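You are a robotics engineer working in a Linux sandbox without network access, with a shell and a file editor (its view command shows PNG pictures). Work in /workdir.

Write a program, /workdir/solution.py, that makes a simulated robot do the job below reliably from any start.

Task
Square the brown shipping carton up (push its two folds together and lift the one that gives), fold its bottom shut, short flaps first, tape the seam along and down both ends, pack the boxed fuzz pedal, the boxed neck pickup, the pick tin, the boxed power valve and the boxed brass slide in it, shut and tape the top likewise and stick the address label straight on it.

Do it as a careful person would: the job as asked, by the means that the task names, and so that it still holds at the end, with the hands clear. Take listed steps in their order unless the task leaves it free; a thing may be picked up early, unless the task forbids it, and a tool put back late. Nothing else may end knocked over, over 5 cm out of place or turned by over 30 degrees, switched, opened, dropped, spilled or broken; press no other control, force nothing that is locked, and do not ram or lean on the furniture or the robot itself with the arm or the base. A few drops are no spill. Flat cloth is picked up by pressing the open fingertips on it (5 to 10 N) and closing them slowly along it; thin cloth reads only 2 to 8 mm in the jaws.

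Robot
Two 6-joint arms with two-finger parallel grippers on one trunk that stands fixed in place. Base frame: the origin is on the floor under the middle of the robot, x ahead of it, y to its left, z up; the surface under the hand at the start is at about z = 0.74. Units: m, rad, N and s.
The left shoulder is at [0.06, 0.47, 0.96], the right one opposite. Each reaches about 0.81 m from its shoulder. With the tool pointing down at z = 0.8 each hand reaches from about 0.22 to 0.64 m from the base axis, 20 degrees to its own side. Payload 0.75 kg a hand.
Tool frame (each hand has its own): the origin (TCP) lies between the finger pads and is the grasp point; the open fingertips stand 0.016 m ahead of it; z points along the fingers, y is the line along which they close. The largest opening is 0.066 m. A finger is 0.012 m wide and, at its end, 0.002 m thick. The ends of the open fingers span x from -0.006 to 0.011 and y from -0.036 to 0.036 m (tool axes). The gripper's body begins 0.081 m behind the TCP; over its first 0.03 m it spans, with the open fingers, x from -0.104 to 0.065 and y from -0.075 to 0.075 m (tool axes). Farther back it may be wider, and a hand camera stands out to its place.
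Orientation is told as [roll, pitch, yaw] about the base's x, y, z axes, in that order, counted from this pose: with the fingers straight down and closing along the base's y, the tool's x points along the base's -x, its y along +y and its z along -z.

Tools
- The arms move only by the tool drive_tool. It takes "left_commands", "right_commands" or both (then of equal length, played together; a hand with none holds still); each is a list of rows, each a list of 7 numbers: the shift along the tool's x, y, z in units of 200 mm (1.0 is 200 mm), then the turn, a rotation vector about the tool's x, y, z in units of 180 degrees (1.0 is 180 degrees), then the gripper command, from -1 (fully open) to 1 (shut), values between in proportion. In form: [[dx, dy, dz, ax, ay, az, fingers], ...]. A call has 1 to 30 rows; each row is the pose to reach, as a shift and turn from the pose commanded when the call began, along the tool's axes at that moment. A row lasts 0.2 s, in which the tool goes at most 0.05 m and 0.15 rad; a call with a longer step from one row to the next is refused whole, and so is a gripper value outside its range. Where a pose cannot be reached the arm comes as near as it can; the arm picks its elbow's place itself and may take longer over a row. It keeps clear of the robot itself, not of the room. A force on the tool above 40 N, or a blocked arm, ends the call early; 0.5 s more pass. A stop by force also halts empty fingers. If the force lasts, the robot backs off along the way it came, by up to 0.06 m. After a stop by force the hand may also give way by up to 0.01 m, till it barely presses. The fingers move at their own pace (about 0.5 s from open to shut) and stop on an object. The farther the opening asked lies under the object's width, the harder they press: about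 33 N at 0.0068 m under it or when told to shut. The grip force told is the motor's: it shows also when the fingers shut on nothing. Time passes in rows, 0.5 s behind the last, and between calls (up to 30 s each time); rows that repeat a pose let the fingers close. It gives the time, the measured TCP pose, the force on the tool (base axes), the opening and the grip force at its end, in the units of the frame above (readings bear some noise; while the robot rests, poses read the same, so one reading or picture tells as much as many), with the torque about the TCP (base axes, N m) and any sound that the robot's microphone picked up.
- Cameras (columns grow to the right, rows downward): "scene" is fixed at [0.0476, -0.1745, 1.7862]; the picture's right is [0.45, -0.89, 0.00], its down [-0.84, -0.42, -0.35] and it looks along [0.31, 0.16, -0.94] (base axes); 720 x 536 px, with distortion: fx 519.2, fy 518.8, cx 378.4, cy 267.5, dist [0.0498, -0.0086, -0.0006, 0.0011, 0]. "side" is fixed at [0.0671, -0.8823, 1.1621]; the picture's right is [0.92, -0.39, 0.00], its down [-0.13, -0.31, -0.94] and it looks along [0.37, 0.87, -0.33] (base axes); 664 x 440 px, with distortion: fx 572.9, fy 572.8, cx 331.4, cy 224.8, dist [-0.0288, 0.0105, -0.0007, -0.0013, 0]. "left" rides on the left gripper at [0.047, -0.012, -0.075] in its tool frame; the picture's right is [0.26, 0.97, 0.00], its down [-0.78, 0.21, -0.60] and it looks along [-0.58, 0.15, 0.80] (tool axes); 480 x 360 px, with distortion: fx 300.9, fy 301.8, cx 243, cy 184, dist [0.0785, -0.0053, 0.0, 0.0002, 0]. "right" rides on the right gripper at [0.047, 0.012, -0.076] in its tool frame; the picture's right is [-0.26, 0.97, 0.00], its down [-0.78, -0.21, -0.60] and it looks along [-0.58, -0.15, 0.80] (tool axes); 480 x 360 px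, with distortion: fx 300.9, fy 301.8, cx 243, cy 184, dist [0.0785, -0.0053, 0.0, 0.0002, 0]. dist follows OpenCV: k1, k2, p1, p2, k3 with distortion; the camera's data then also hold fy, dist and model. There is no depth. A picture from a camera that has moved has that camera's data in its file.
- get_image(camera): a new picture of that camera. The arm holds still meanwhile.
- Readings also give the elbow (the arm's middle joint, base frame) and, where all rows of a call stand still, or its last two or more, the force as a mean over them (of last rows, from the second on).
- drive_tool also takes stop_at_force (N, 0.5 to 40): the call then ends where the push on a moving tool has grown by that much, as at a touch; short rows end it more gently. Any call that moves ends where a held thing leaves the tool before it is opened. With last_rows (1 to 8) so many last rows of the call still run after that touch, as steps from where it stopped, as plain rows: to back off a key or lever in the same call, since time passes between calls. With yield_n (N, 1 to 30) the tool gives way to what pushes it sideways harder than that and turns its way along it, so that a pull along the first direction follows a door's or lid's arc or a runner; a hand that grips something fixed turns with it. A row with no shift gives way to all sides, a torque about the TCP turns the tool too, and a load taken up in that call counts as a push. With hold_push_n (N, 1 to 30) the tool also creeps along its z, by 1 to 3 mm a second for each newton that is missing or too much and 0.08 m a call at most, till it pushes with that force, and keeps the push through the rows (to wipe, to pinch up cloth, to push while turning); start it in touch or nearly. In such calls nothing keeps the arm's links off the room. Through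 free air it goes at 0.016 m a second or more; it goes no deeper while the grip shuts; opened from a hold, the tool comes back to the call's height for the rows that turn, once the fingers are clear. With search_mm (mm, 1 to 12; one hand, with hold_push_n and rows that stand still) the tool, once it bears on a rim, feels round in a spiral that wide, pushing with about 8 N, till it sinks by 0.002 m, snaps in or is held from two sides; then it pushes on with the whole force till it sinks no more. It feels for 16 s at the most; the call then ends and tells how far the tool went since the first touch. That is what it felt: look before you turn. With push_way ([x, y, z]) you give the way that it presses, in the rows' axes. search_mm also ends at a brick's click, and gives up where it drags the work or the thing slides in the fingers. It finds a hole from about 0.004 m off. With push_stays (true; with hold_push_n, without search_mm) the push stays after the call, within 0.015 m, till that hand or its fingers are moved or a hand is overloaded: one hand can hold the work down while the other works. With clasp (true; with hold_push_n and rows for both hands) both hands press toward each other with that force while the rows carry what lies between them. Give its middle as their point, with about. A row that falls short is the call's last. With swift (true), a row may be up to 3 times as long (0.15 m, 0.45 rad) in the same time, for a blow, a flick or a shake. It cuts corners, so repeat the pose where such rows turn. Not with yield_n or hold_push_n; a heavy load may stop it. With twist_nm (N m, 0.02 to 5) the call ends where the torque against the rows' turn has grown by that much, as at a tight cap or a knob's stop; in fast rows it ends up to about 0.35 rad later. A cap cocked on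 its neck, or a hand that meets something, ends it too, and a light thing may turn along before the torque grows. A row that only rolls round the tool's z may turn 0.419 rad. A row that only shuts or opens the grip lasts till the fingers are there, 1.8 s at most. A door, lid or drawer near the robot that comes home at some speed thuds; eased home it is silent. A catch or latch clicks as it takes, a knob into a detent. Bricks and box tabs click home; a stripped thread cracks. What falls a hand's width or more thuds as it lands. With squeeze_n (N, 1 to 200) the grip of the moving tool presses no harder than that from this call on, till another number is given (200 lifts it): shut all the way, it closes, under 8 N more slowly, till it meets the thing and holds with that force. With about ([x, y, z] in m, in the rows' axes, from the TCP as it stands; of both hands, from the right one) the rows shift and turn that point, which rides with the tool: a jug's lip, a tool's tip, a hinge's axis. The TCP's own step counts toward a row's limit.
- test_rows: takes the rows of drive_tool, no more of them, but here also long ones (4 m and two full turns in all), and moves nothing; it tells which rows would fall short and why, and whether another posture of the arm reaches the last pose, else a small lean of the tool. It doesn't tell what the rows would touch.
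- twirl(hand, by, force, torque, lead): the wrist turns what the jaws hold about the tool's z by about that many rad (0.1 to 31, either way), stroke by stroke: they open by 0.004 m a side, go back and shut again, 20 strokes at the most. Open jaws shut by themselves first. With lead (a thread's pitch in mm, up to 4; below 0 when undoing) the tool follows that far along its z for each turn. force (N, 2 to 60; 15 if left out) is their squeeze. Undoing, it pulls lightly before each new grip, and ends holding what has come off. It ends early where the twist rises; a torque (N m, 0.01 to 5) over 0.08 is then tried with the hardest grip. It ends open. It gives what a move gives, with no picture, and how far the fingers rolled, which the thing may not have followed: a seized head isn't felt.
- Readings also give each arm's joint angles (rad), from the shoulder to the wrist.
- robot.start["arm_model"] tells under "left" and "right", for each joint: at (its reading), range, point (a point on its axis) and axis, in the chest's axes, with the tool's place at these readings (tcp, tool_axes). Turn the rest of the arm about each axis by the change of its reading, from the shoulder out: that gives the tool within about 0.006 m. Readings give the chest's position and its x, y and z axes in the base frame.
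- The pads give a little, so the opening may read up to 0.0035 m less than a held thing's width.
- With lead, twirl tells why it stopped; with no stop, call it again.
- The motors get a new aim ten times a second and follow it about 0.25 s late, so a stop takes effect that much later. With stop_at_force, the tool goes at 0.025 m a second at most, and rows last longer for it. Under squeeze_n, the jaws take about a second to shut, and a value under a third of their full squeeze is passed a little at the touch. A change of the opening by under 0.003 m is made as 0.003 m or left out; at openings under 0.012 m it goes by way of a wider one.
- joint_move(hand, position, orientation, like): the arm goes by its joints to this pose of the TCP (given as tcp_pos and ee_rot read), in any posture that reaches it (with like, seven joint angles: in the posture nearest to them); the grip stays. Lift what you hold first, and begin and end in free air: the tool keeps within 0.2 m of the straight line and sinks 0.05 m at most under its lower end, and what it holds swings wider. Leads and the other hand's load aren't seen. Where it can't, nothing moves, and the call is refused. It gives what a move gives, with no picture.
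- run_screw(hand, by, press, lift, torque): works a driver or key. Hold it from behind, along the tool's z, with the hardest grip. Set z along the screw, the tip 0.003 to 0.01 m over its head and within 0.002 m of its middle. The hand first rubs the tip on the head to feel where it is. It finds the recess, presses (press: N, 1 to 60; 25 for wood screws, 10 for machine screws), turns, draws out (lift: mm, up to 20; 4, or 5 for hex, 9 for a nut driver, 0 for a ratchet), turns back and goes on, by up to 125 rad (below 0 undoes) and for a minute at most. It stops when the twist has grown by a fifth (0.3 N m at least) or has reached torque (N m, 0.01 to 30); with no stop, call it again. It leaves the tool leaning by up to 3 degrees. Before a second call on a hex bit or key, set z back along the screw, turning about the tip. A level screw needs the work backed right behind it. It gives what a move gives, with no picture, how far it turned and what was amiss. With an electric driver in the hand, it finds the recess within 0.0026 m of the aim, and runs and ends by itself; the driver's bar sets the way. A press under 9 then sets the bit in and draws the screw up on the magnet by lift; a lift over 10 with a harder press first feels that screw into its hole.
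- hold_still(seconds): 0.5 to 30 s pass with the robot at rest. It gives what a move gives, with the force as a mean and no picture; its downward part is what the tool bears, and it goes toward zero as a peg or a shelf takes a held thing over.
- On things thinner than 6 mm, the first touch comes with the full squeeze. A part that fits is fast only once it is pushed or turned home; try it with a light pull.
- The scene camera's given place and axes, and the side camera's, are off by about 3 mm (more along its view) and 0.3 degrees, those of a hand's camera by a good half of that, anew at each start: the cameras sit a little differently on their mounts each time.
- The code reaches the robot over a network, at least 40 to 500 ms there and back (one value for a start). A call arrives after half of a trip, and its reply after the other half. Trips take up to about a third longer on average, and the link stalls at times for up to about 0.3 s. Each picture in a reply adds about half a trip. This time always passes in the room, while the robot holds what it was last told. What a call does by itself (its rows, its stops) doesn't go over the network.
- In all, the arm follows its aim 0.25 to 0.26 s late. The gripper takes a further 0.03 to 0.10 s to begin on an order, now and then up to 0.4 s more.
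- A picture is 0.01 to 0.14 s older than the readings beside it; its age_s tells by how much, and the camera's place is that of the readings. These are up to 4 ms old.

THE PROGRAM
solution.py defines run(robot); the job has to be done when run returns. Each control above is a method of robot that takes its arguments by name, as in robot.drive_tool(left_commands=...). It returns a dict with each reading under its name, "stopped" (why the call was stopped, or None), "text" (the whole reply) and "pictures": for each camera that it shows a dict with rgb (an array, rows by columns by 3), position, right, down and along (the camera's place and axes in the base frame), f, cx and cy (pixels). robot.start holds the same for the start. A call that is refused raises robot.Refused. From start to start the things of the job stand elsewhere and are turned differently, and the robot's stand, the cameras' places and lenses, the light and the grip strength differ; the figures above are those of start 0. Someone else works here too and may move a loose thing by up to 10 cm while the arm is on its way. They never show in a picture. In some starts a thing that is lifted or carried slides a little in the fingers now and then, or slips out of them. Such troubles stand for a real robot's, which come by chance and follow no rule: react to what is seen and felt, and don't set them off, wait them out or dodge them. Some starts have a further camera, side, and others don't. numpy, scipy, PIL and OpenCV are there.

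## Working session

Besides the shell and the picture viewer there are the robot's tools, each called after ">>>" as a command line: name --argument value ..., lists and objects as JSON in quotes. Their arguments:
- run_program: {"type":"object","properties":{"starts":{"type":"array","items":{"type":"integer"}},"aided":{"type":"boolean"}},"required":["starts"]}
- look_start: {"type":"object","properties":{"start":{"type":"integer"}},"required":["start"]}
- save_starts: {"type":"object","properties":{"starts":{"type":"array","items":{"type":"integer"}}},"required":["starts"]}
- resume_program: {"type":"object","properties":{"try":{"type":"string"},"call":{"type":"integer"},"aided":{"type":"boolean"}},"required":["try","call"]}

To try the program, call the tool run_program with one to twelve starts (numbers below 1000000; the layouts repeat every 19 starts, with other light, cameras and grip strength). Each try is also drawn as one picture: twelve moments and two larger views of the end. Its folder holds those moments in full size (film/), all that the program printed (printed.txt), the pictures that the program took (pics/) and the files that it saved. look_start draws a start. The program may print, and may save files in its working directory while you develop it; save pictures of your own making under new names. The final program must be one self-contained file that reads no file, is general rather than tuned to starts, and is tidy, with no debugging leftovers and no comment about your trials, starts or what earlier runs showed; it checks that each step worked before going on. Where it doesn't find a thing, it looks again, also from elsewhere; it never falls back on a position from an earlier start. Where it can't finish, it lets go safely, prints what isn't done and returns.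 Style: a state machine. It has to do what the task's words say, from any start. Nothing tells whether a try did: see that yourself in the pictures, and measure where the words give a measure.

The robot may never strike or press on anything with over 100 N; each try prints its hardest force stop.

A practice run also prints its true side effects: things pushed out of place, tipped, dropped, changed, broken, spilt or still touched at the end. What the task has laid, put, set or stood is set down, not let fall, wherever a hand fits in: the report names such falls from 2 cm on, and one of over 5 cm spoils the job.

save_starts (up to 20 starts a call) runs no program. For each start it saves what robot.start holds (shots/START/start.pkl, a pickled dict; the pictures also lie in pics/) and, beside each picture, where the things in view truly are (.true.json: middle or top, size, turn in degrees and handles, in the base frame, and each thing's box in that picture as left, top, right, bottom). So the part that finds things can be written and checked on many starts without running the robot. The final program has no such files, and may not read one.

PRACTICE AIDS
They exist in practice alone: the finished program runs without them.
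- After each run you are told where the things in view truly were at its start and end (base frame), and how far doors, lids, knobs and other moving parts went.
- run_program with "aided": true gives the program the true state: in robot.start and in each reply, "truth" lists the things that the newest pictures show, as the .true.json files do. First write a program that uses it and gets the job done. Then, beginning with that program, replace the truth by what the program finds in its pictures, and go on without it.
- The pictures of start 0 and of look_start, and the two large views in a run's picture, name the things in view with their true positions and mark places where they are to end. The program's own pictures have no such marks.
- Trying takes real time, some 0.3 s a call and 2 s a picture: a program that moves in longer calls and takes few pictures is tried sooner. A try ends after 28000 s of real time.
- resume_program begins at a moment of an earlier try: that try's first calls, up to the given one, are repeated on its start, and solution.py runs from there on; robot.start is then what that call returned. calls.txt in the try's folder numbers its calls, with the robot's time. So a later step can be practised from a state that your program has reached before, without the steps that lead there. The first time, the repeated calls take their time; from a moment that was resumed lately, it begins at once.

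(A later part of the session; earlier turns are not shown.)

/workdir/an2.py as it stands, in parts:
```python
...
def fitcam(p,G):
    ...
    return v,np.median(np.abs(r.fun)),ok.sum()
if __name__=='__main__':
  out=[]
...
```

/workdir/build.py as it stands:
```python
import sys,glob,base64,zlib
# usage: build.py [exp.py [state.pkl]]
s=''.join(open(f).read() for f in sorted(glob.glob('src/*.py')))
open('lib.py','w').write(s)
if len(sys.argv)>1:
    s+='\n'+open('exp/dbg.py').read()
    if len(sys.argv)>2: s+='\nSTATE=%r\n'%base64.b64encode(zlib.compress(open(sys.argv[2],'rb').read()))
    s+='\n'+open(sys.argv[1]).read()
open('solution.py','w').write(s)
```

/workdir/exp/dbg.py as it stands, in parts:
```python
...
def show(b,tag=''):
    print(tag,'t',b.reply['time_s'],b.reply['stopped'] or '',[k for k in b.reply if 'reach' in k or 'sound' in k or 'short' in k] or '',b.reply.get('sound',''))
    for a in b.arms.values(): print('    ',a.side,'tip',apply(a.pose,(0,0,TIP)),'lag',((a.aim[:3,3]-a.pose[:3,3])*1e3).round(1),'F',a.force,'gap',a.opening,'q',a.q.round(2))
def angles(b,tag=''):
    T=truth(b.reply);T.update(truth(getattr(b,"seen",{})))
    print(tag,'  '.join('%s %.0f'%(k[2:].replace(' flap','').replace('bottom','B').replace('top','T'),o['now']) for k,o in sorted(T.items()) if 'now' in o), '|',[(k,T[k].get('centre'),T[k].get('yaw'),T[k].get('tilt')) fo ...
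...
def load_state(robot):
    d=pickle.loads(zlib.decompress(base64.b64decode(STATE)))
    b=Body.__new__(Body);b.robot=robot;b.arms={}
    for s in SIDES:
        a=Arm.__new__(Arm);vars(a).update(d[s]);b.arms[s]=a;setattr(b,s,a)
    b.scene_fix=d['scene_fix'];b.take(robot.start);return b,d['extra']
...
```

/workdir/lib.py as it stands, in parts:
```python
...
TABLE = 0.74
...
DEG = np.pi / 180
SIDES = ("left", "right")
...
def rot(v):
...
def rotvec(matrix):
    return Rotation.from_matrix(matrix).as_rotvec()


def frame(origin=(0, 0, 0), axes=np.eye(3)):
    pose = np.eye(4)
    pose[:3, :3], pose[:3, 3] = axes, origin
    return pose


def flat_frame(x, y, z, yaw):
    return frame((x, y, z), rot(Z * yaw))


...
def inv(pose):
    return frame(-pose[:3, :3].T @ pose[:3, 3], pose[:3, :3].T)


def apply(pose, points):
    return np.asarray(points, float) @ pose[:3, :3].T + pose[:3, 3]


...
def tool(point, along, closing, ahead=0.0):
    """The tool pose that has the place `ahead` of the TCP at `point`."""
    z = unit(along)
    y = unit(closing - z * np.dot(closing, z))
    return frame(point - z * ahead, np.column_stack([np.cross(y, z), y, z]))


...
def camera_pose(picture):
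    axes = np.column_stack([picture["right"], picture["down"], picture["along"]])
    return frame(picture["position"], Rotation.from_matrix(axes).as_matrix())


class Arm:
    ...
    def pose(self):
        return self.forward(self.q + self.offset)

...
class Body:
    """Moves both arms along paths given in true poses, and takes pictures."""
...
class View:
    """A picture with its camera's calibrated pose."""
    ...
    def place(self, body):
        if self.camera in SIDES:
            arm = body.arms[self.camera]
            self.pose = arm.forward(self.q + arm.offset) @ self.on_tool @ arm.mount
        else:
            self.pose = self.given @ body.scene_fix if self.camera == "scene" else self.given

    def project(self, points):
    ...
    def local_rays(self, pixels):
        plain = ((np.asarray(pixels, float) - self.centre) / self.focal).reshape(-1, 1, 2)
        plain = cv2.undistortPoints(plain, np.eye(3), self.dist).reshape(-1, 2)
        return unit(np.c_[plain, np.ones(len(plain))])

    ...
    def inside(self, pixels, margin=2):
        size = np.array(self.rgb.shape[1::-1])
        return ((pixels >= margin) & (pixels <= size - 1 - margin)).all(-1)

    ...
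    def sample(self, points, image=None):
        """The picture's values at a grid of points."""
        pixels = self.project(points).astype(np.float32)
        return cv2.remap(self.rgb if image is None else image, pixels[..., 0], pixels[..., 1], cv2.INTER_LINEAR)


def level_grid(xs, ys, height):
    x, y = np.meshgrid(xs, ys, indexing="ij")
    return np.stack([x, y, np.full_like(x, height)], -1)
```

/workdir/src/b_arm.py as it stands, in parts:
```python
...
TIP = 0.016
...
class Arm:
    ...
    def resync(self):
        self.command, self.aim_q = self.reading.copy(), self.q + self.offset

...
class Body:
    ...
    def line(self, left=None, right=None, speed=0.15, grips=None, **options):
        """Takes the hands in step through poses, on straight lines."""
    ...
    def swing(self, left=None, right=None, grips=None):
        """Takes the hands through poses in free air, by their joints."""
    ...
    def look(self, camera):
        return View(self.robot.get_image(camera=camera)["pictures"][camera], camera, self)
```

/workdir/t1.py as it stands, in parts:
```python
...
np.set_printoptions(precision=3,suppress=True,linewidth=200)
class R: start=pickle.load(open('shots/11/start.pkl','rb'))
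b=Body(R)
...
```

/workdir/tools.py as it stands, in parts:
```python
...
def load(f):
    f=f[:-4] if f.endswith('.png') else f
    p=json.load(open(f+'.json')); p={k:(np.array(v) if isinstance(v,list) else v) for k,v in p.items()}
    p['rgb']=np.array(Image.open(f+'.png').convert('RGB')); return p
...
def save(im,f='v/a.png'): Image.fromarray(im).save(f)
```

```bash
cd /workdir; cat > src/d_calib.py <<'E'

# ---------------------------------------------------------------- calibration

def features(view):
    """SIFT rays and descriptors, of the picture itself and of its view from straight above."""
    grey = cv2.createCLAHE(2.0, (4, 4)).apply(cv2.cvtColor(view.rgb, cv2.COLOR_RGB2GRAY))
    sift = cv2.SIFT_create(700, contrastThreshold=0.025, enable_precise_upscale=True)
    grid = level_grid(np.arange(0.15, 0.85, 0.0012), np.arange(-0.65, 0.7, 0.0012), TABLE + 0.03)
    mask = cv2.erode(view.sample(grid, view.free()), np.ones((5, 5), np.uint8))
    found = []
    for image, free, rectified in ((grey, view.free(), False), (view.sample(grid, grey), mask, True)):
        keys, descriptors = sift.detectAndCompute(image, free)
        if len(keys) < 2:
            found.append((np.zeros((0, 3)), np.zeros((0, 128), np.float32)))
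            continue
        pixels = np.array([key.pt for key in keys])
        if rectified:
            pixels = view.project(grid[0, 0] + 0.0012 * np.c_[pixels[:, ::-1], np.zeros(len(keys))])
        found.append((view.local_rays(pixels), np.sqrt(descriptors / descriptors.sum(1, keepdims=True))))
    return found


def crossing(origin_a, ray_a, origin_b, ray_b):
    """Where two rays pass each other, how far they miss, and their lengths up to there."""
    normal, base = np.cross(ray_a, ray_b), origin_b - origin_a
    square = np.maximum((normal ** 2).sum(-1), 1e-6)
    far_a = (np.cross(base, ray_b) * normal).sum(-1) / square
    far_b = (np.cross(base, ray_a) * normal).sum(-1) / square
    point = (origin_a + ray_a * far_a[:, None] + origin_b + ray_b * far_b[:, None]) / 2
    return point, (base * normal).sum(-1) / np.sqrt(square), far_a, far_b


def match_views(views):
    """Pairs of rays from two views that show the same spot of the bench."""
    found = [features(view) for view in views]
    pairs = []
    for (i, a), (j, b) in itertools.combinations(enumerate(views), 2):
        for (rays_a, desc_a), (rays_b, desc_b) in zip(found[i], found[j]):
            if min(len(rays_a), len(rays_b)) < 2:
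                continue
            distance = np.sqrt(np.maximum(2 - 2 * desc_a @ desc_b.T, 0))
            two = np.partition(distance, 1, axis=1)[:, :2]
            best = distance.argmin(1)
            keep = (two[:, 0] < 0.82 * two[:, 1]) & (distance.argmin(0)[best] == np.arange(len(best)))
            ra, rb = rays_a[keep], rays_b[best[keep]]
            wa, wb = ra @ a.pose[:3, :3].T, rb @ b.pose[:3, :3].T
            point, miss, far_a, far_b = crossing(a.pose[:3, 3], wa, b.pose[:3, 3], wb)
            good = ((np.abs(miss) < 0.06) & (np.minimum(far_a, far_b) > 0.1) & ((wa * wb).sum(1) < 0.99)
                    & (np.abs(point - (0.5, 0, 0.85)) < (0.4, 0.8, 0.22)).all(1))
            pairs += [(i, j, *u, *v) for u, v in zip(ra[good][:40], rb[good][:40])]
    return np.array(pairs).reshape(-1, 8)


def nudge(values):
    return frame(values[:3], rot(values[3:]))


def calibrate(body, views):
    """Finds the joints' zero errors and the cameras' mounting errors from overlapping pictures."""
    pairs = match_views(views)
    first, second = pairs[:, 0].astype(int), pairs[:, 1].astype(int)
    per_arm = [1.8 * DEG] * 6 + [0.0012] * 3 + [0.2 * DEG] * 3
    spread = np.array(per_arm * 2 + [0.0025, 0.0025, 0.004] + [0.3 * DEG] * 3)

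    def misses(scaled):
        values = scaled * spread
        for arm, own in zip(body.arms.values(), (values[:12], values[12:24])):
            arm.offset, arm.mount = own[:6], nudge(own[6:])
        body.scene_fix = nudge(values[24:])
        for view in views:
            view.place(body)
        poses = np.array([view.pose for view in views])
        a, b = poses[first], poses[second]
        _, miss, far_a, far_b = crossing(a[:, :3, 3], np.einsum("nij,nj->ni", a[:, :3, :3], pairs[:, 2:5]),
                                         b[:, :3, 3], np.einsum("nij,nj->ni", b[:, :3, :3], pairs[:, 5:]))
        return miss / np.hypot(np.clip(far_a, 0.2, 0.6), np.clip(far_b, 0.2, 0.6))

    before = {side: arm.offset.copy() for side, arm in body.arms.items()}
    scaled = np.zeros(len(spread))
    for scale in (0.03, 0.015, 0.008, 0.004, 0.003, 0.003):
        weight = 0.35 / scale / np.sqrt(1 + (misses(scaled) / scale) ** 4)
        scaled = least_squares(lambda s: np.r_[weight * misses(s), s], scaled, max_nfev=3, diff_step=1e-4).x
    agreed = np.abs(misses(scaled)) < 0.006
    for side, arm in body.arms.items():
        arm.aim_q = arm.aim_q + arm.offset - before[side]
    cameras = np.array([view.camera for view in views])
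    return {name: int((agreed & ((cameras[first] == name) | (cameras[second] == name))).sum())
            for name in (*SIDES, "scene")}

E
python3 build.py; cat > t2.py <<'E'
from lib import *
import lib,pickle,time,json,sys
np.set_printoptions(precision=2,suppress=True,linewidth=200)
class R: start=pickle.load(open('shots/11/start.pkl','rb'))
b=Body(R)
vs,log=pickle.load(open('runs/006_start11/views.pkl','rb'));V=[]
for d in vs: v=View.__new__(View);vars(v).update(d);V.append(v)
import an2
G=[o for o in json.load(open('shots/11/pics/000_scene.true.json'))['things'] if 'boxed' in o['name'] or 'tin' in o['name']]
def aspic(v): return dict(position=v.pose[:3,3],right=v.pose[:3,0],down=v.pose[:3,1],along=v.pose[:3,2],f=v.focal[0],fy=v.focal[1],cx=v.centre[0],cy=v.centre[1],dist=v.dist,rgb=v.rgb)
def report(W):
    for a in b.arms.values():print(a.side,np.degrees(a.offset),a.mount[:3,3]*1e3,np.degrees(rotvec(a.mount[:3,:3])))
    print('scene',b.scene_fix[:3,3]*1e3,np.degrees(rotvec(b.scene_fix[:3,:3])))
if __name__=='__main__':
  for W in (V[:1]+[v for k,v in enumerate(V[1:]) if k//2%2==0],V[:1]+[v for k,v in enumerate(V[1:]) if k//2%2==1],V):
    b=Body(R);[v.place(b) for v in V]
    t=time.time();print(calibrate(b,W),time.time()-t);report(W)
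  P=match_views(V);print(len(P));ps=np.array([v.pose for v in V]);a,c=ps[P[:,0].astype(int)],ps[P[:,1].astype(int)]
  pt,m,fa,fb=crossing(a[:,:3,3],np.einsum('nij,nj->ni',a[:,:3,:3],P[:,2:5]),c[:,:3,3],np.einsum('nij,nj->ni',c[:,:3,:3],P[:,5:]))
  print('median miss mm',np.median(abs(m))*1e3,[(round(1e3*np.median(abs(m[(P[:,0]==k)|(P[:,1]==k)])),1).item(),int(((P[:,0]==k)|(P[:,1]==k)).sum())) for k in range(len(V))])
  for o in G+[dict(name='label',centre=[.362,-.45,.815],size=[.06,.09,0],yaw=-90)]:
    L=apply(inv(flat_frame(*o['centre'],o['yaw']*DEG)),pt);k=(abs(L[:,0])<o['size'][0]/2-.008)&(abs(L[:,1])<o['size'][1]/2-.008)&(abs(m)<.0015)
    print(o['name'],k.sum(),'dz mm',1e3*(np.median(L[k,2])-o['size'][2]/2))
  for v in V:
    if v.camera=='left' and v.inside(v.project([o['centre'] for o in G]),25).all():
        p=aspic(v);d,e,n=an2.fitcam(p,G);c=np.array(G[1]['centre']);print('%.2f'%e,n,'err at goods',(rot(d[3:])@(c-p['position'])+p['position']+d[:3]-c)*1e3,np.degrees(d[3:]))
  pickle.dump({s:(a.offset,a.mount) for s,a in b.arms.items()}|{'scene':b.scene_fix},open('cal11.pkl','wb'))
E
python3 t2.py
```

```text
{'left': 1883, 'right': 1809, 'scene': 593} 4.563524961471558
left [-1.   0.3 -0.1  3.  -0.5  3.6] [ 1.1  0.8 -1.5] [-0.2  0.1 -0. ]
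right [-0.1  0.3 -0.1 -0.2  0.2 -0.5] [ 0.5 -0.1 -1.8] [-0.1  0.1  0. ]
scene [0.6 1.3 1.5] [-0.3  0.   0.1]
{'left': 2211, 'right': 1718, 'scene': 655} 4.557312726974487
left [-1.1  0.3  0.   3.  -0.6  3.8] [ 0.6  0.8 -1.3] [-0.2  0.1 -0. ]
right [-0.1  0.5 -0.3 -0.2  0.3 -0.5] [ 1.2  0.1 -1. ] [-0.   0.1  0.1]
scene [-0.1  1.1  3.4] [-0.4  0.  -0. ]
{'left': 7512, 'right': 6728, 'scene': 1249} 10.238806009292603
left [-1.   0.2 -0.1  3.  -0.4  3.7] [ 1.   1.1 -2.4] [-0.2  0.  -0.1]
right [-0.1  0.3 -0.1 -0.2  0.3 -0.5] [ 1.   0.6 -2.6] [-0.1  0.1  0.1]
scene [0.7 1.4 2.1] [-0.4 -0.   0.1]
14367
median miss mm 0.7180550606600935 [(0.6, 1478), (1.1, 887), (0.7, 728), (0.5, 1202), (0.9, 963), (0.5, 1046), (0.9, 731), (0.9, 785), (0.7, 1041), (0.9, 812), (0.7, 863), (0.8, 754), (0.7, 737), (0.8, 778), (0.7, 714), (0.6, 1039), (0.8, 979), (0.9, 876), (1.1, 656), (0.7, 1204), (1.1, 451), (0.6, 861), (0.8, 850), (0.5, 653), (1.2, 262), (0.4, 652), (0.6, 1097), (0.4, 770), (0.7, 1034), (0.7, 957), (1.2, 845), (0.7, 896), (0.8, 1133)]
boxed fuzz pedal 587 dz mm -1.844238572437186
boxed neck pickup 598 dz mm -1.7880463132764342
pick tin 661 dz mm -1.6815600626310847
boxed power valve 286 dz mm -2.018641604327503
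boxed brass slide 306 dz mm -1.7351324104945416
label 78 dz mm -0.7065319385000102
0.33 94 err at goods [-0.2  0.4  2.1] [ 0.8 -0.1  0.1]
0.30 99 err at goods [2.  1.  2.2] [ 2.3 -0.9 -0.1]
0.38 79 err at goods [4.4 0.9 4. ] [ 5.6 -2.1  0.6]
0.30 74 err at goods [0.2 1.  2.1] [ 1.2 -0.2  0.2]
0.25 111 err at goods [0.1 0.8 0.6] [-0.2  0.1  0.1]
0.46 87 err at goods [-0.2  0.6  3.1] [ 0.9 -1.6 -0.1]
0.33 70 err at goods [-0.2  0.9 -0.7] [0.8 1.1 0.2]
0.43 88 err at goods [-1.7  0.6  1.1] [-0.3  0.3  0.3]
0.38 102 err at goods [-0.9 -0.3  1. ] [0.  0.1 0.2]
```

```bash
cd /workdir
python3 - <<'E'
import pickle
c=pickle.load(open('/workdir/cal11.pkl','rb'))
open('/workdir/exp/dbg.py','a').write('''
def cal11(b):
    for a,o in zip(b.arms.values(),(%r,%r)):
        a.offset=np.array(o);a.resync()
'''%(c['left'][0].round(5).tolist(),c['right'][0].round(5).tolist()))
E
cat > exp/sq.py <<'E'
def run(robot):
    b=Body(robot);cal11(b)
    C=flat_frame(.384,.023,TABLE,-85*DEG);u,v=C[:3,0],C[:3,1]
    def H(uu,zz,lean): return tool(apply(C,(uu,0,zz)),-Z*np.cos(lean*DEG)+u*np.sin(lean*DEG),-u,TIP)
    b.swing(H(-.112,.12,25),H(.252,.12,-20),grips=dict(left=1,right=1));show(b)
    b.line(H(-.112,.004,25),H(.252,.004,-20),speed=.08);show(b)
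    b.line(H(-.112,.001,25),H(.252,.001,-20),speed=.08);show(b)
    b.look('scene');b.look('side');angles(b)
    for L,Rr in (((-.098,.001,25),(.236,.001,-20)),((-.098,.001,25),(.230,.015,-22)),((-.098,.001,25),(.218,.04,-30)),((-.098,.001,25),(.195,.07,-40)),((-.098,.001,30),(.155,.1,-45)),((-.1,.001,35),(.105,.115,-50)),((-.1,.001,35),(.085,.115,-50)),((-.1,.001,35),(.13,.11,-50)),((-.1,.001,35),(.19,.08,-50))):
        b.line(H(*L),H(*Rr),speed=.05);show(b,Rr);b.look('side');angles(b)
    b.look('scene');angles(b)
E
python3 build.py exp/sq.py
```

```text
(no output)
```

>>> run_program --starts '[11]' --aided true

```text
start 11: the program ran to its end; ended at 22 s after 24 calls; force stops 0; side effects: mo carton is still touched; mo carton right is still touched; mo carton left is still touched; picture: runs/007_start11/film.png
truly, at the start (base frame, m): brown shipping carton middle [0.384, 0.023, 0.742], turned -85.0 degrees; boxed fuzz pedal middle [0.515, 0.307, 0.768], turned -88.0 degrees; brown shipping carton inside top [0.339, 0.019, 0.813], turned -85.0 degrees; boxed neck pickup middle [0.432, 0.312, 0.759], turned -93.0 degrees; pick tin middle [0.35, 0.322, 0.754], turned -85.0 degrees; boxed power valve middle [0.495, 0.209, 0.762], turned 1.0 degrees; boxed brass slide middle [0.365, 0.22, 0.759], turned -4.0 degrees; address label middle [0.362, -0.45, 0.815], turned -90.0 degrees; brown shipping carton back bottom flap middle [0.309, -0.124, 0.751], turned to 0.0 degrees (shut 90.0, open 0.0); order tray middle [0.43, 0.272, 0.746], turned -90.0 degrees; brown shipping carton right bottom flap middle [0.316, -0.153, 0.744], turned to -0.0 degrees (shut 90.0, open 0.0); brown shipping carton front bottom flap middle [0.298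, 0.016, 0.742], turned to 0.0 degrees (shut 90.0, open 0.0); brown shipping carton back wall middle [0.395, -0.117, 0.751], turned to 178.0 degrees (shut 90.0, open 0.0); brown shipping carton left bottom flap middle [0.299, 0.046, 0.748], turned to 0.0 degrees (shut 90.0, open 0.0); brown shipping carton left wall middle [0.381, 0.053, 0.748], turned to 2.0 degrees (shut 90.0, open 0.0); brown shipping carton left top flap middle [0.463, 0.06, 0.748], turned to 0.0 degrees (shut 90.0, open 0.0)
truly, at the end (base frame, m): brown shipping carton middle [0.397, 0.051, 0.767], turned -85.0 degrees; boxed fuzz pedal middle [0.512, 0.321, 0.768], turned -86.0 degrees; brown shipping carton inside top [0.351, 0.065, 0.836], turned -85.0 degrees; boxed neck pickup middle [0.429, 0.323, 0.759], turned -91.0 degrees; pick tin middle [0.347, 0.331, 0.754], turned -83.0 degrees; boxed power valve middle [0.495, 0.222, 0.762], turned 3.0 degrees; boxed brass slide middle [0.365, 0.229, 0.759], turned -2.0 degrees; address label middle [0.362, -0.45, 0.815], turned -90.0 degrees; brown shipping carton left wall middle [0.395, 0.082, 0.765], turned to 2.0 degrees (shut 90.0, open 0.0); brown shipping carton right wall middle [0.411, -0.113, 0.812], turned to 2.0 degrees (shut 90.0, open 0.0); brown shipping carton left bottom flap middle [0.313, 0.075, 0.765], turned to 0.0 degrees (shut 90.0, open 0.0); brown shipping carton left top flap middle [0.477, 0.088, 0.765], turned to 0.8 degrees (shut 90.0, open 0.0); brown shipping carton back wall middle [0.408, -0.082, 0.81], turned to 178.0 degrees (shut 90.0, open 0.0); brown shipping carton right bottom flap middle [0.328, -0.119, 0.811], turned to -0.0 degrees (shut 90.0, open 0.0); order tray middle [0.428, 0.283, 0.746], turned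 -88.0 degrees; red tape gun middle [0.457, -0.294, 0.769], turned 3.0 degrees
truly, parts that move: brown shipping carton back bottom flap turns from 90 (shut) to 0 (open) degrees: 0 at the start, 0 to 0 on the way, 0 at the end; brown shipping carton right bottom flap turns from 90 (shut) to 0 (open) degrees: -0 at the start, -0 to -0 on the way, -0 at the end; brown shipping carton front bottom flap turns from 90 (shut) to 0 (open) degrees: 0 at the start, 0 to 0 on the way, 0 at the end; brown shipping carton back wall turns from 90 (shut) to 0 (open) degrees: 178 at the start, 178 to 178 on the way, 178 at the end; brown shipping carton left bottom flap turns from 90 (shut) to 0 (open) degrees: 0 at the start, 0 to 0 on the way, 0 at the end; brown shipping carton left wall turns from 90 (shut) to 0 (open) degrees: 2 at the start, 2 to 2 on the way, 2 at the end; brown shipping carton left top flap turns from 90 (shut) to 0 (open) degrees: 0 at the start, 0 to 0.8 on the way, 0.8 at the end; brown shipping carton back top flap turns from 90 (shut) to 0 (open) degrees: 0 at the start, 0 to 0 on the way, 0 at the end
 
     left tip [0.385 0.139 0.74 ] lag [0. 0. 0.] F [-0.3  0.5  0. ] gap 0.0 q [ 0.64  0.59  1.94  0.93  0.46 -0.2 ]
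     right tip [ 0.437 -0.187  0.831] lag [0. 0. 0.] F [ 1.3 -0.2  0.1] gap 0.0 q [ 0.35  0.45  1.91  1.09  0.79 -0.44]
 back wall 178  front T 0  left B 0  left T 0  left wall 2  right B -0 | [('c', [0.399, 0.044, 0.768], -81.0, 15), ('red tape gun', [0.457, -0.294, 0.769], 3.0, 0)]
(0.105, 0.115, -50) t 14.7 stopped in row 10 (right hand): the arm was blocked (hand on something outside); the commanded pose is now the measured one  
     left tip [0.389 0.145 0.74 ] lag [0. 0. 0.] F [-1.2  1.1  0.2] gap 0.0 q [ 0.61  0.59  1.97  1.11  0.46 -0.4 ]
     right tip [ 0.454 -0.175  0.846] lag [0. 0. 0.] F [ 2.3  0.9 -0.7] gap 0.0 q [ 0.36  0.45  1.88  1.17  0.77 -0.43]
 back wall 178  front B 0  front T 0  left B 0  left T 0  left wall 2  right B -0 | [('c', [0.406, 0.051, 0.772], -78.0, 18)]
(0.085, 0.115, -50) t 17.3 stopped in row 10 (right hand): the arm was blocked; the commanded pose is now the measured one  
     left tip [0.391 0.149 0.739] lag [0. 0. 0.] F [-2.2  2.7  4.2] gap 0.0 q [ 0.59  0.59  1.99  1.18  0.46 -0.47]
     right tip [ 0.465 -0.165  0.853] lag [0. 0. 0.] F [2.6 1.5 0.4] gap 0.0 q [ 0.37  0.46  1.85  1.21  0.75 -0.42]
 back wall 178  front B 0  front T -0  left B 0  left T 1  left wall 2  right B -0 | [('c', [0.411, 0.058, 0.775], -77.0, 19)]
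(0.13, 0.11, -50) t 20.0 stopped in row 9 (right hand): the arm was blocked; the commanded pose is now the measured one  
     left tip [0.392 0.15  0.738] lag [0. 0. 0.] F [-1.4  2.7  4.4] gap 0.0 q [ 0.59  0.59  2.    1.23  0.46 -0.52]
     right tip [ 0.452 -0.167  0.851] lag [0. 0. 0.] F [-1.4 -1.2 -0.1] gap 0.0 q [ 0.36  0.46  1.88  1.22  0.79 -0.48]
 back wall 178  front B 0  front T -0  left B 0  left T 1  left wall 2  right B -0 | [('c', [0.408, 0.058, 0.774], -79.0, 19)]
(0.19, 0.08, -50) t 22.0   
     left tip [0.392 0.147 0.739] lag [-15.8 -24.    2.2] F [-3.8 15.5  6.1] gap 0.0 q [ 0.59  0.6   2.    1.24  0.46 -0.53]
     right tip [ 0.418 -0.181  0.826] lag [-16.7  14.2  -5.6] F [ 1.8 -9.4  4. ] gap 0.0 q [ 0.34  0.48  1.97  1.26  0.86 -0.67]
 back wall 178  front B 0  left B 0  left T 1  left wall 2  right B -0 | [('c', [0.397, 0.051, 0.767], -85.0, 14), ('red tape gun', [0.457, -0.294, 0.769], 3.0, 0)]
 back wall 178  front B 0  left B 0  left T 1  left wall 2  right B -0 | [('c', [0.397, 0.051, 0.767], -85.0, 14), ('red tape gun', [0.457, -0.294, 0.769], 3.0, 0)]
```

```bash
cd /workdir; head -42 runs/007_start11/printed.txt | cut -c1-150; python3 - <<'E'
from PIL import Image
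import glob
fs=sorted(glob.glob('runs/007_start11/pics/*side.png'))[1:7]
W=Image.new('RGB',(1500,700))
for i,f in enumerate(fs): W.paste(Image.open(f).crop((140,40,540,320)).resize((500,350)),(i%3*500,i//3*350))
W.save('v/a.png')
E
```

```text
 t 2.0   
     left tip [0.374 0.132 0.865] lag [-0.1  2.4 -5. ] F [ 0.1 -1.   1.4] gap 0.0 q [0.69 0.29 1.87 0.44 0.72 0.36]
     right tip [ 0.407 -0.226  0.858] lag [-0.9 -2.2  2.3] F [ 4.4  2.6 -1.6] gap 0.0 q [0.45 0.3  1.86 0.43 0.91 0.12]
 t 4.2   
     left tip [0.374 0.132 0.749] lag [-0.   2.5 -4.6] F [-2.3  0.5  1.9] gap 0.0 q [0.69 0.56 1.92 0.72 0.47 0.03]
     right tip [ 0.408 -0.224  0.749] lag [-2.1 -4.1 -4.9] F [0.7 0.2 2.3] gap 0.0 q [ 0.45  0.54  1.93  0.61  0.62 -0.12]
 t 5.0   
     left tip [0.374 0.133 0.745] lag [-0.1  1.9 -4.2] F [-0.3 -0.1  2. ] gap 0.0 q [0.69 0.57 1.92 0.73 0.46 0.01]
     right tip [ 0.408 -0.224  0.745] lag [-2.3 -4.2 -4.2] F [-0.3 -0.8  2.8] gap 0.0 q [ 0.45  0.55  1.93  0.62  0.61 -0.13]
 back T 0  back wall 178  left B 0  left T 0  left wall 2  right B -0 | [('c', [0.384, 0.023, 0.742], -85.0, 0), ('red tape gun', [0.457, -0.294, 0.76
(0.236, 0.001, -20) t 6.2   
     left tip [0.378 0.125 0.743] lag [-2.5 -4.6 -1.8] F [-3.5  5.5  1. ] gap 0.0 q [0.7  0.59 1.89 0.7  0.47 0.06]
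     right tip [ 0.404 -0.215  0.742] lag [ 0.7  2.9 -0.6] F [-4.  -5.   1.4] gap 0.0 q [ 0.47  0.56  1.92  0.61  0.61 -0.09]
 back B 0  back T 0  back wall 178  left B 0  left T 0  left wall 2  right B -0 | [('c', [0.384, 0.027, 0.742], -85.0, 0), ('red tape gun', [0.457, -0
(0.23, 0.015, -22) t 7.2   
     left tip [0.378 0.126 0.742] lag [-2.7 -5.7 -0.9] F [-2.2  7.   2.1] gap 0.0 q [0.7  0.59 1.89 0.69 0.47 0.06]
     right tip [ 0.401 -0.213  0.745] lag [ 2.9  7.1 10.2] F [ 1.4 -5.1 -4.3] gap 0.0 q [ 0.47  0.56  1.92  0.63  0.63 -0.1 ]
 back T 0  back wall 178  front T 0  left B 0  left T 0  left wall 2  right B -0 | [('c', [0.383, 0.028, 0.743], -86.0, 0), ('red tape gun', [0.457, -
(0.218, 0.04, -30) t 8.5   
     left tip [0.381 0.13  0.742] lag [-5.6 -9.1 -0.7] F [-3.4  9.9  3.9] gap 0.0 q [0.69 0.59 1.89 0.69 0.47 0.06]
     right tip [ 0.411 -0.208  0.771] lag [-7.9 13.4  8.7] F [ 4.2 -7.5 -3. ] gap 0.0 q [ 0.41  0.51  1.94  0.83  0.67 -0.29]
 back wall 178  front B 0  front T 0  left B 0  left T 0  left wall 2  right B -0 | [('c', [0.388, 0.032, 0.75], -85.0, 5), ('red tape gun', [0.457, -
(0.195, 0.07, -40) t 10.0   
     left tip [0.385 0.135 0.741] lag [ -9.1 -14.   -0. ] F [-4.  13.4  7.9] gap 0.0 q [0.68 0.59 1.89 0.68 0.47 0.06]
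     right tip [ 0.42  -0.199  0.801] lag [-18.6  27.1   8.6] F [  5.  -15.6  -0.4] gap 0.0 q [ 0.36  0.48  1.94  1.04  0.76 -0.46]
 back wall 178  front B 0  front T 0  left B 0  left T 0  left wall 2  right B -0 | [('c', [0.393, 0.038, 0.759], -84.0, 10), ('red tape gun', [0.457,
(0.155, 0.1, -45) t 12.1 stopped in row 5 (right hand): the arm was blocked; the commanded pose is now the measured one  
     left tip [0.385 0.139 0.74 ] lag [0. 0. 0.] F [-0.3  0.5  0. ] gap 0.0 q [ 0.64  0.59  1.94  0.93  0.46 -0.2 ]
     right tip [ 0.437 -0.187  0.831] lag [0. 0. 0.] F [ 1.3 -0.2  0.1] gap 0.0 q [ 0.35  0.45  1.91  1.09  0.79 -0.44]
 back wall 178  front T 0  left B 0  left T 0  left wall 2  right B -0 | [('c', [0.399, 0.044, 0.768], -81.0, 15), ('red tape gun', [0.457, -0.294, 0.
(0.105, 0.115, -50) t 14.7 stopped in row 10 (right hand): the arm was blocked (hand on something outside); the commanded pose is now the measured one
     left tip [0.389 0.145 0.74 ] lag [0. 0. 0.] F [-1.2  1.1  0.2] gap 0.0 q [ 0.61  0.59  1.97  1.11  0.46 -0.4 ]
     right tip [ 0.454 -0.175  0.846] lag [0. 0. 0.] F [ 2.3  0.9 -0.7] gap 0.0 q [ 0.36  0.45  1.88  1.17  0.77 -0.43]
 back wall 178  front B 0  front T 0  left B 0  left T 0  left wall 2  right B -0 | [('c', [0.406, 0.051, 0.772], -78.0, 18)]
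(0.085, 0.115, -50) t 17.3 stopped in row 10 (right hand): the arm was blocked; the commanded pose is now the measured one  
     left tip [0.391 0.149 0.739] lag [0. 0. 0.] F [-2.2  2.7  4.2] gap 0.0 q [ 0.59  0.59  1.99  1.18  0.46 -0.47]
     right tip [ 0.465 -0.165  0.853] lag [0. 0. 0.] F [2.6 1.5 0.4] gap 0.0 q [ 0.37  0.46  1.85  1.21  0.75 -0.42]
 back wall 178  front B 0  front T -0  left B 0  left T 1  left wall 2  right B -0 | [('c', [0.411, 0.058, 0.775], -77.0, 19)]
(0.13, 0.11, -50) t 20.0 stopped in row 9 (right hand): the arm was blocked; the commanded pose is now the measured one  
     left tip [0.392 0.15  0.738] lag [0. 0. 0.] F [-1.4  2.7  4.4] gap 0.0 q [ 0.59  0.59  2.    1.23  0.46 -0.52]
     right tip [ 0.452 -0.167  0.851] lag [0. 0. 0.] F [-1.4 -1.2 -0.1] gap 0.0 q [ 0.36  0.46  1.88  1.22  0.79 -0.48]
 back wall 178  front B 0  front T -0  left B 0  left T 1  left wall 2  right B -0 | [('c', [0.408, 0.058, 0.774], -79.0, 19)]
```

View /workdir/v/a.png

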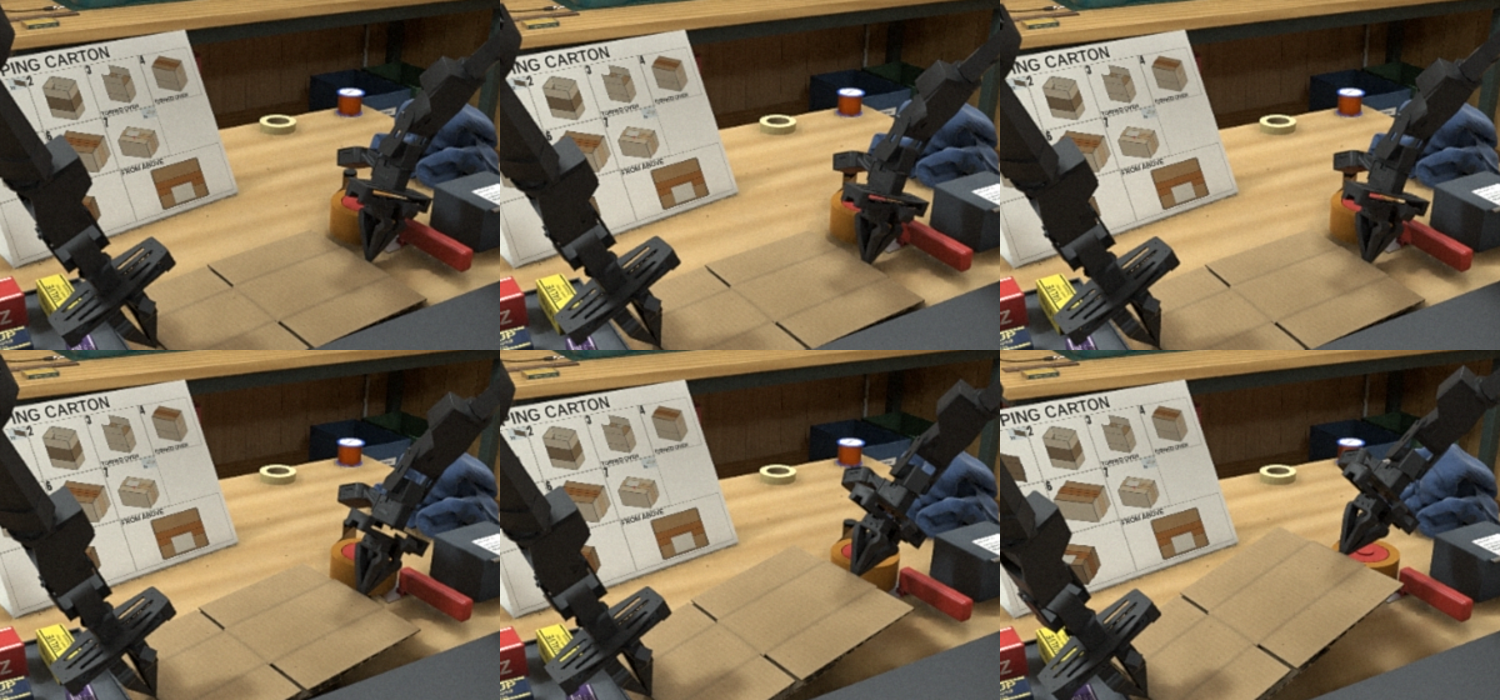

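```bash
cd /workdir; ls; cat build.py; wc -l src/*.py exp/*.py
```

```text
an1.py
an2.py
build.py
cal1.pkl
cal11.pkl
crop.py
exp
kin.py
lib.py
mont.py
pics
runs
shots
solution.py
src
start0
t1.py
t2.py
tools.py
v
import sys,glob,base64,zlib
# usage: build.py [exp.py [state.pkl]]
s=''.join(open(f).read() for f in sorted(glob.glob('src/*.py')))
open('lib.py','w').write(s)
if len(sys.argv)>1:
    s+='\n'+open('exp/dbg.py').read()
    if len(sys.argv)>2: s+='\nSTATE=%r\n'%base64.b64encode(zlib.compress(open(sys.argv[2],'rb').read()))
    s+='\n'+open(sys.argv[1]).read()
open('solution.py','w').write(s)
   95 src/a_geom.py
  199 src/b_arm.py
   76 src/c_view.py
   89 src/d_calib.py
   30 exp/cal.py
   30 exp/dbg.py
   11 exp/sq.py
  530 total
```

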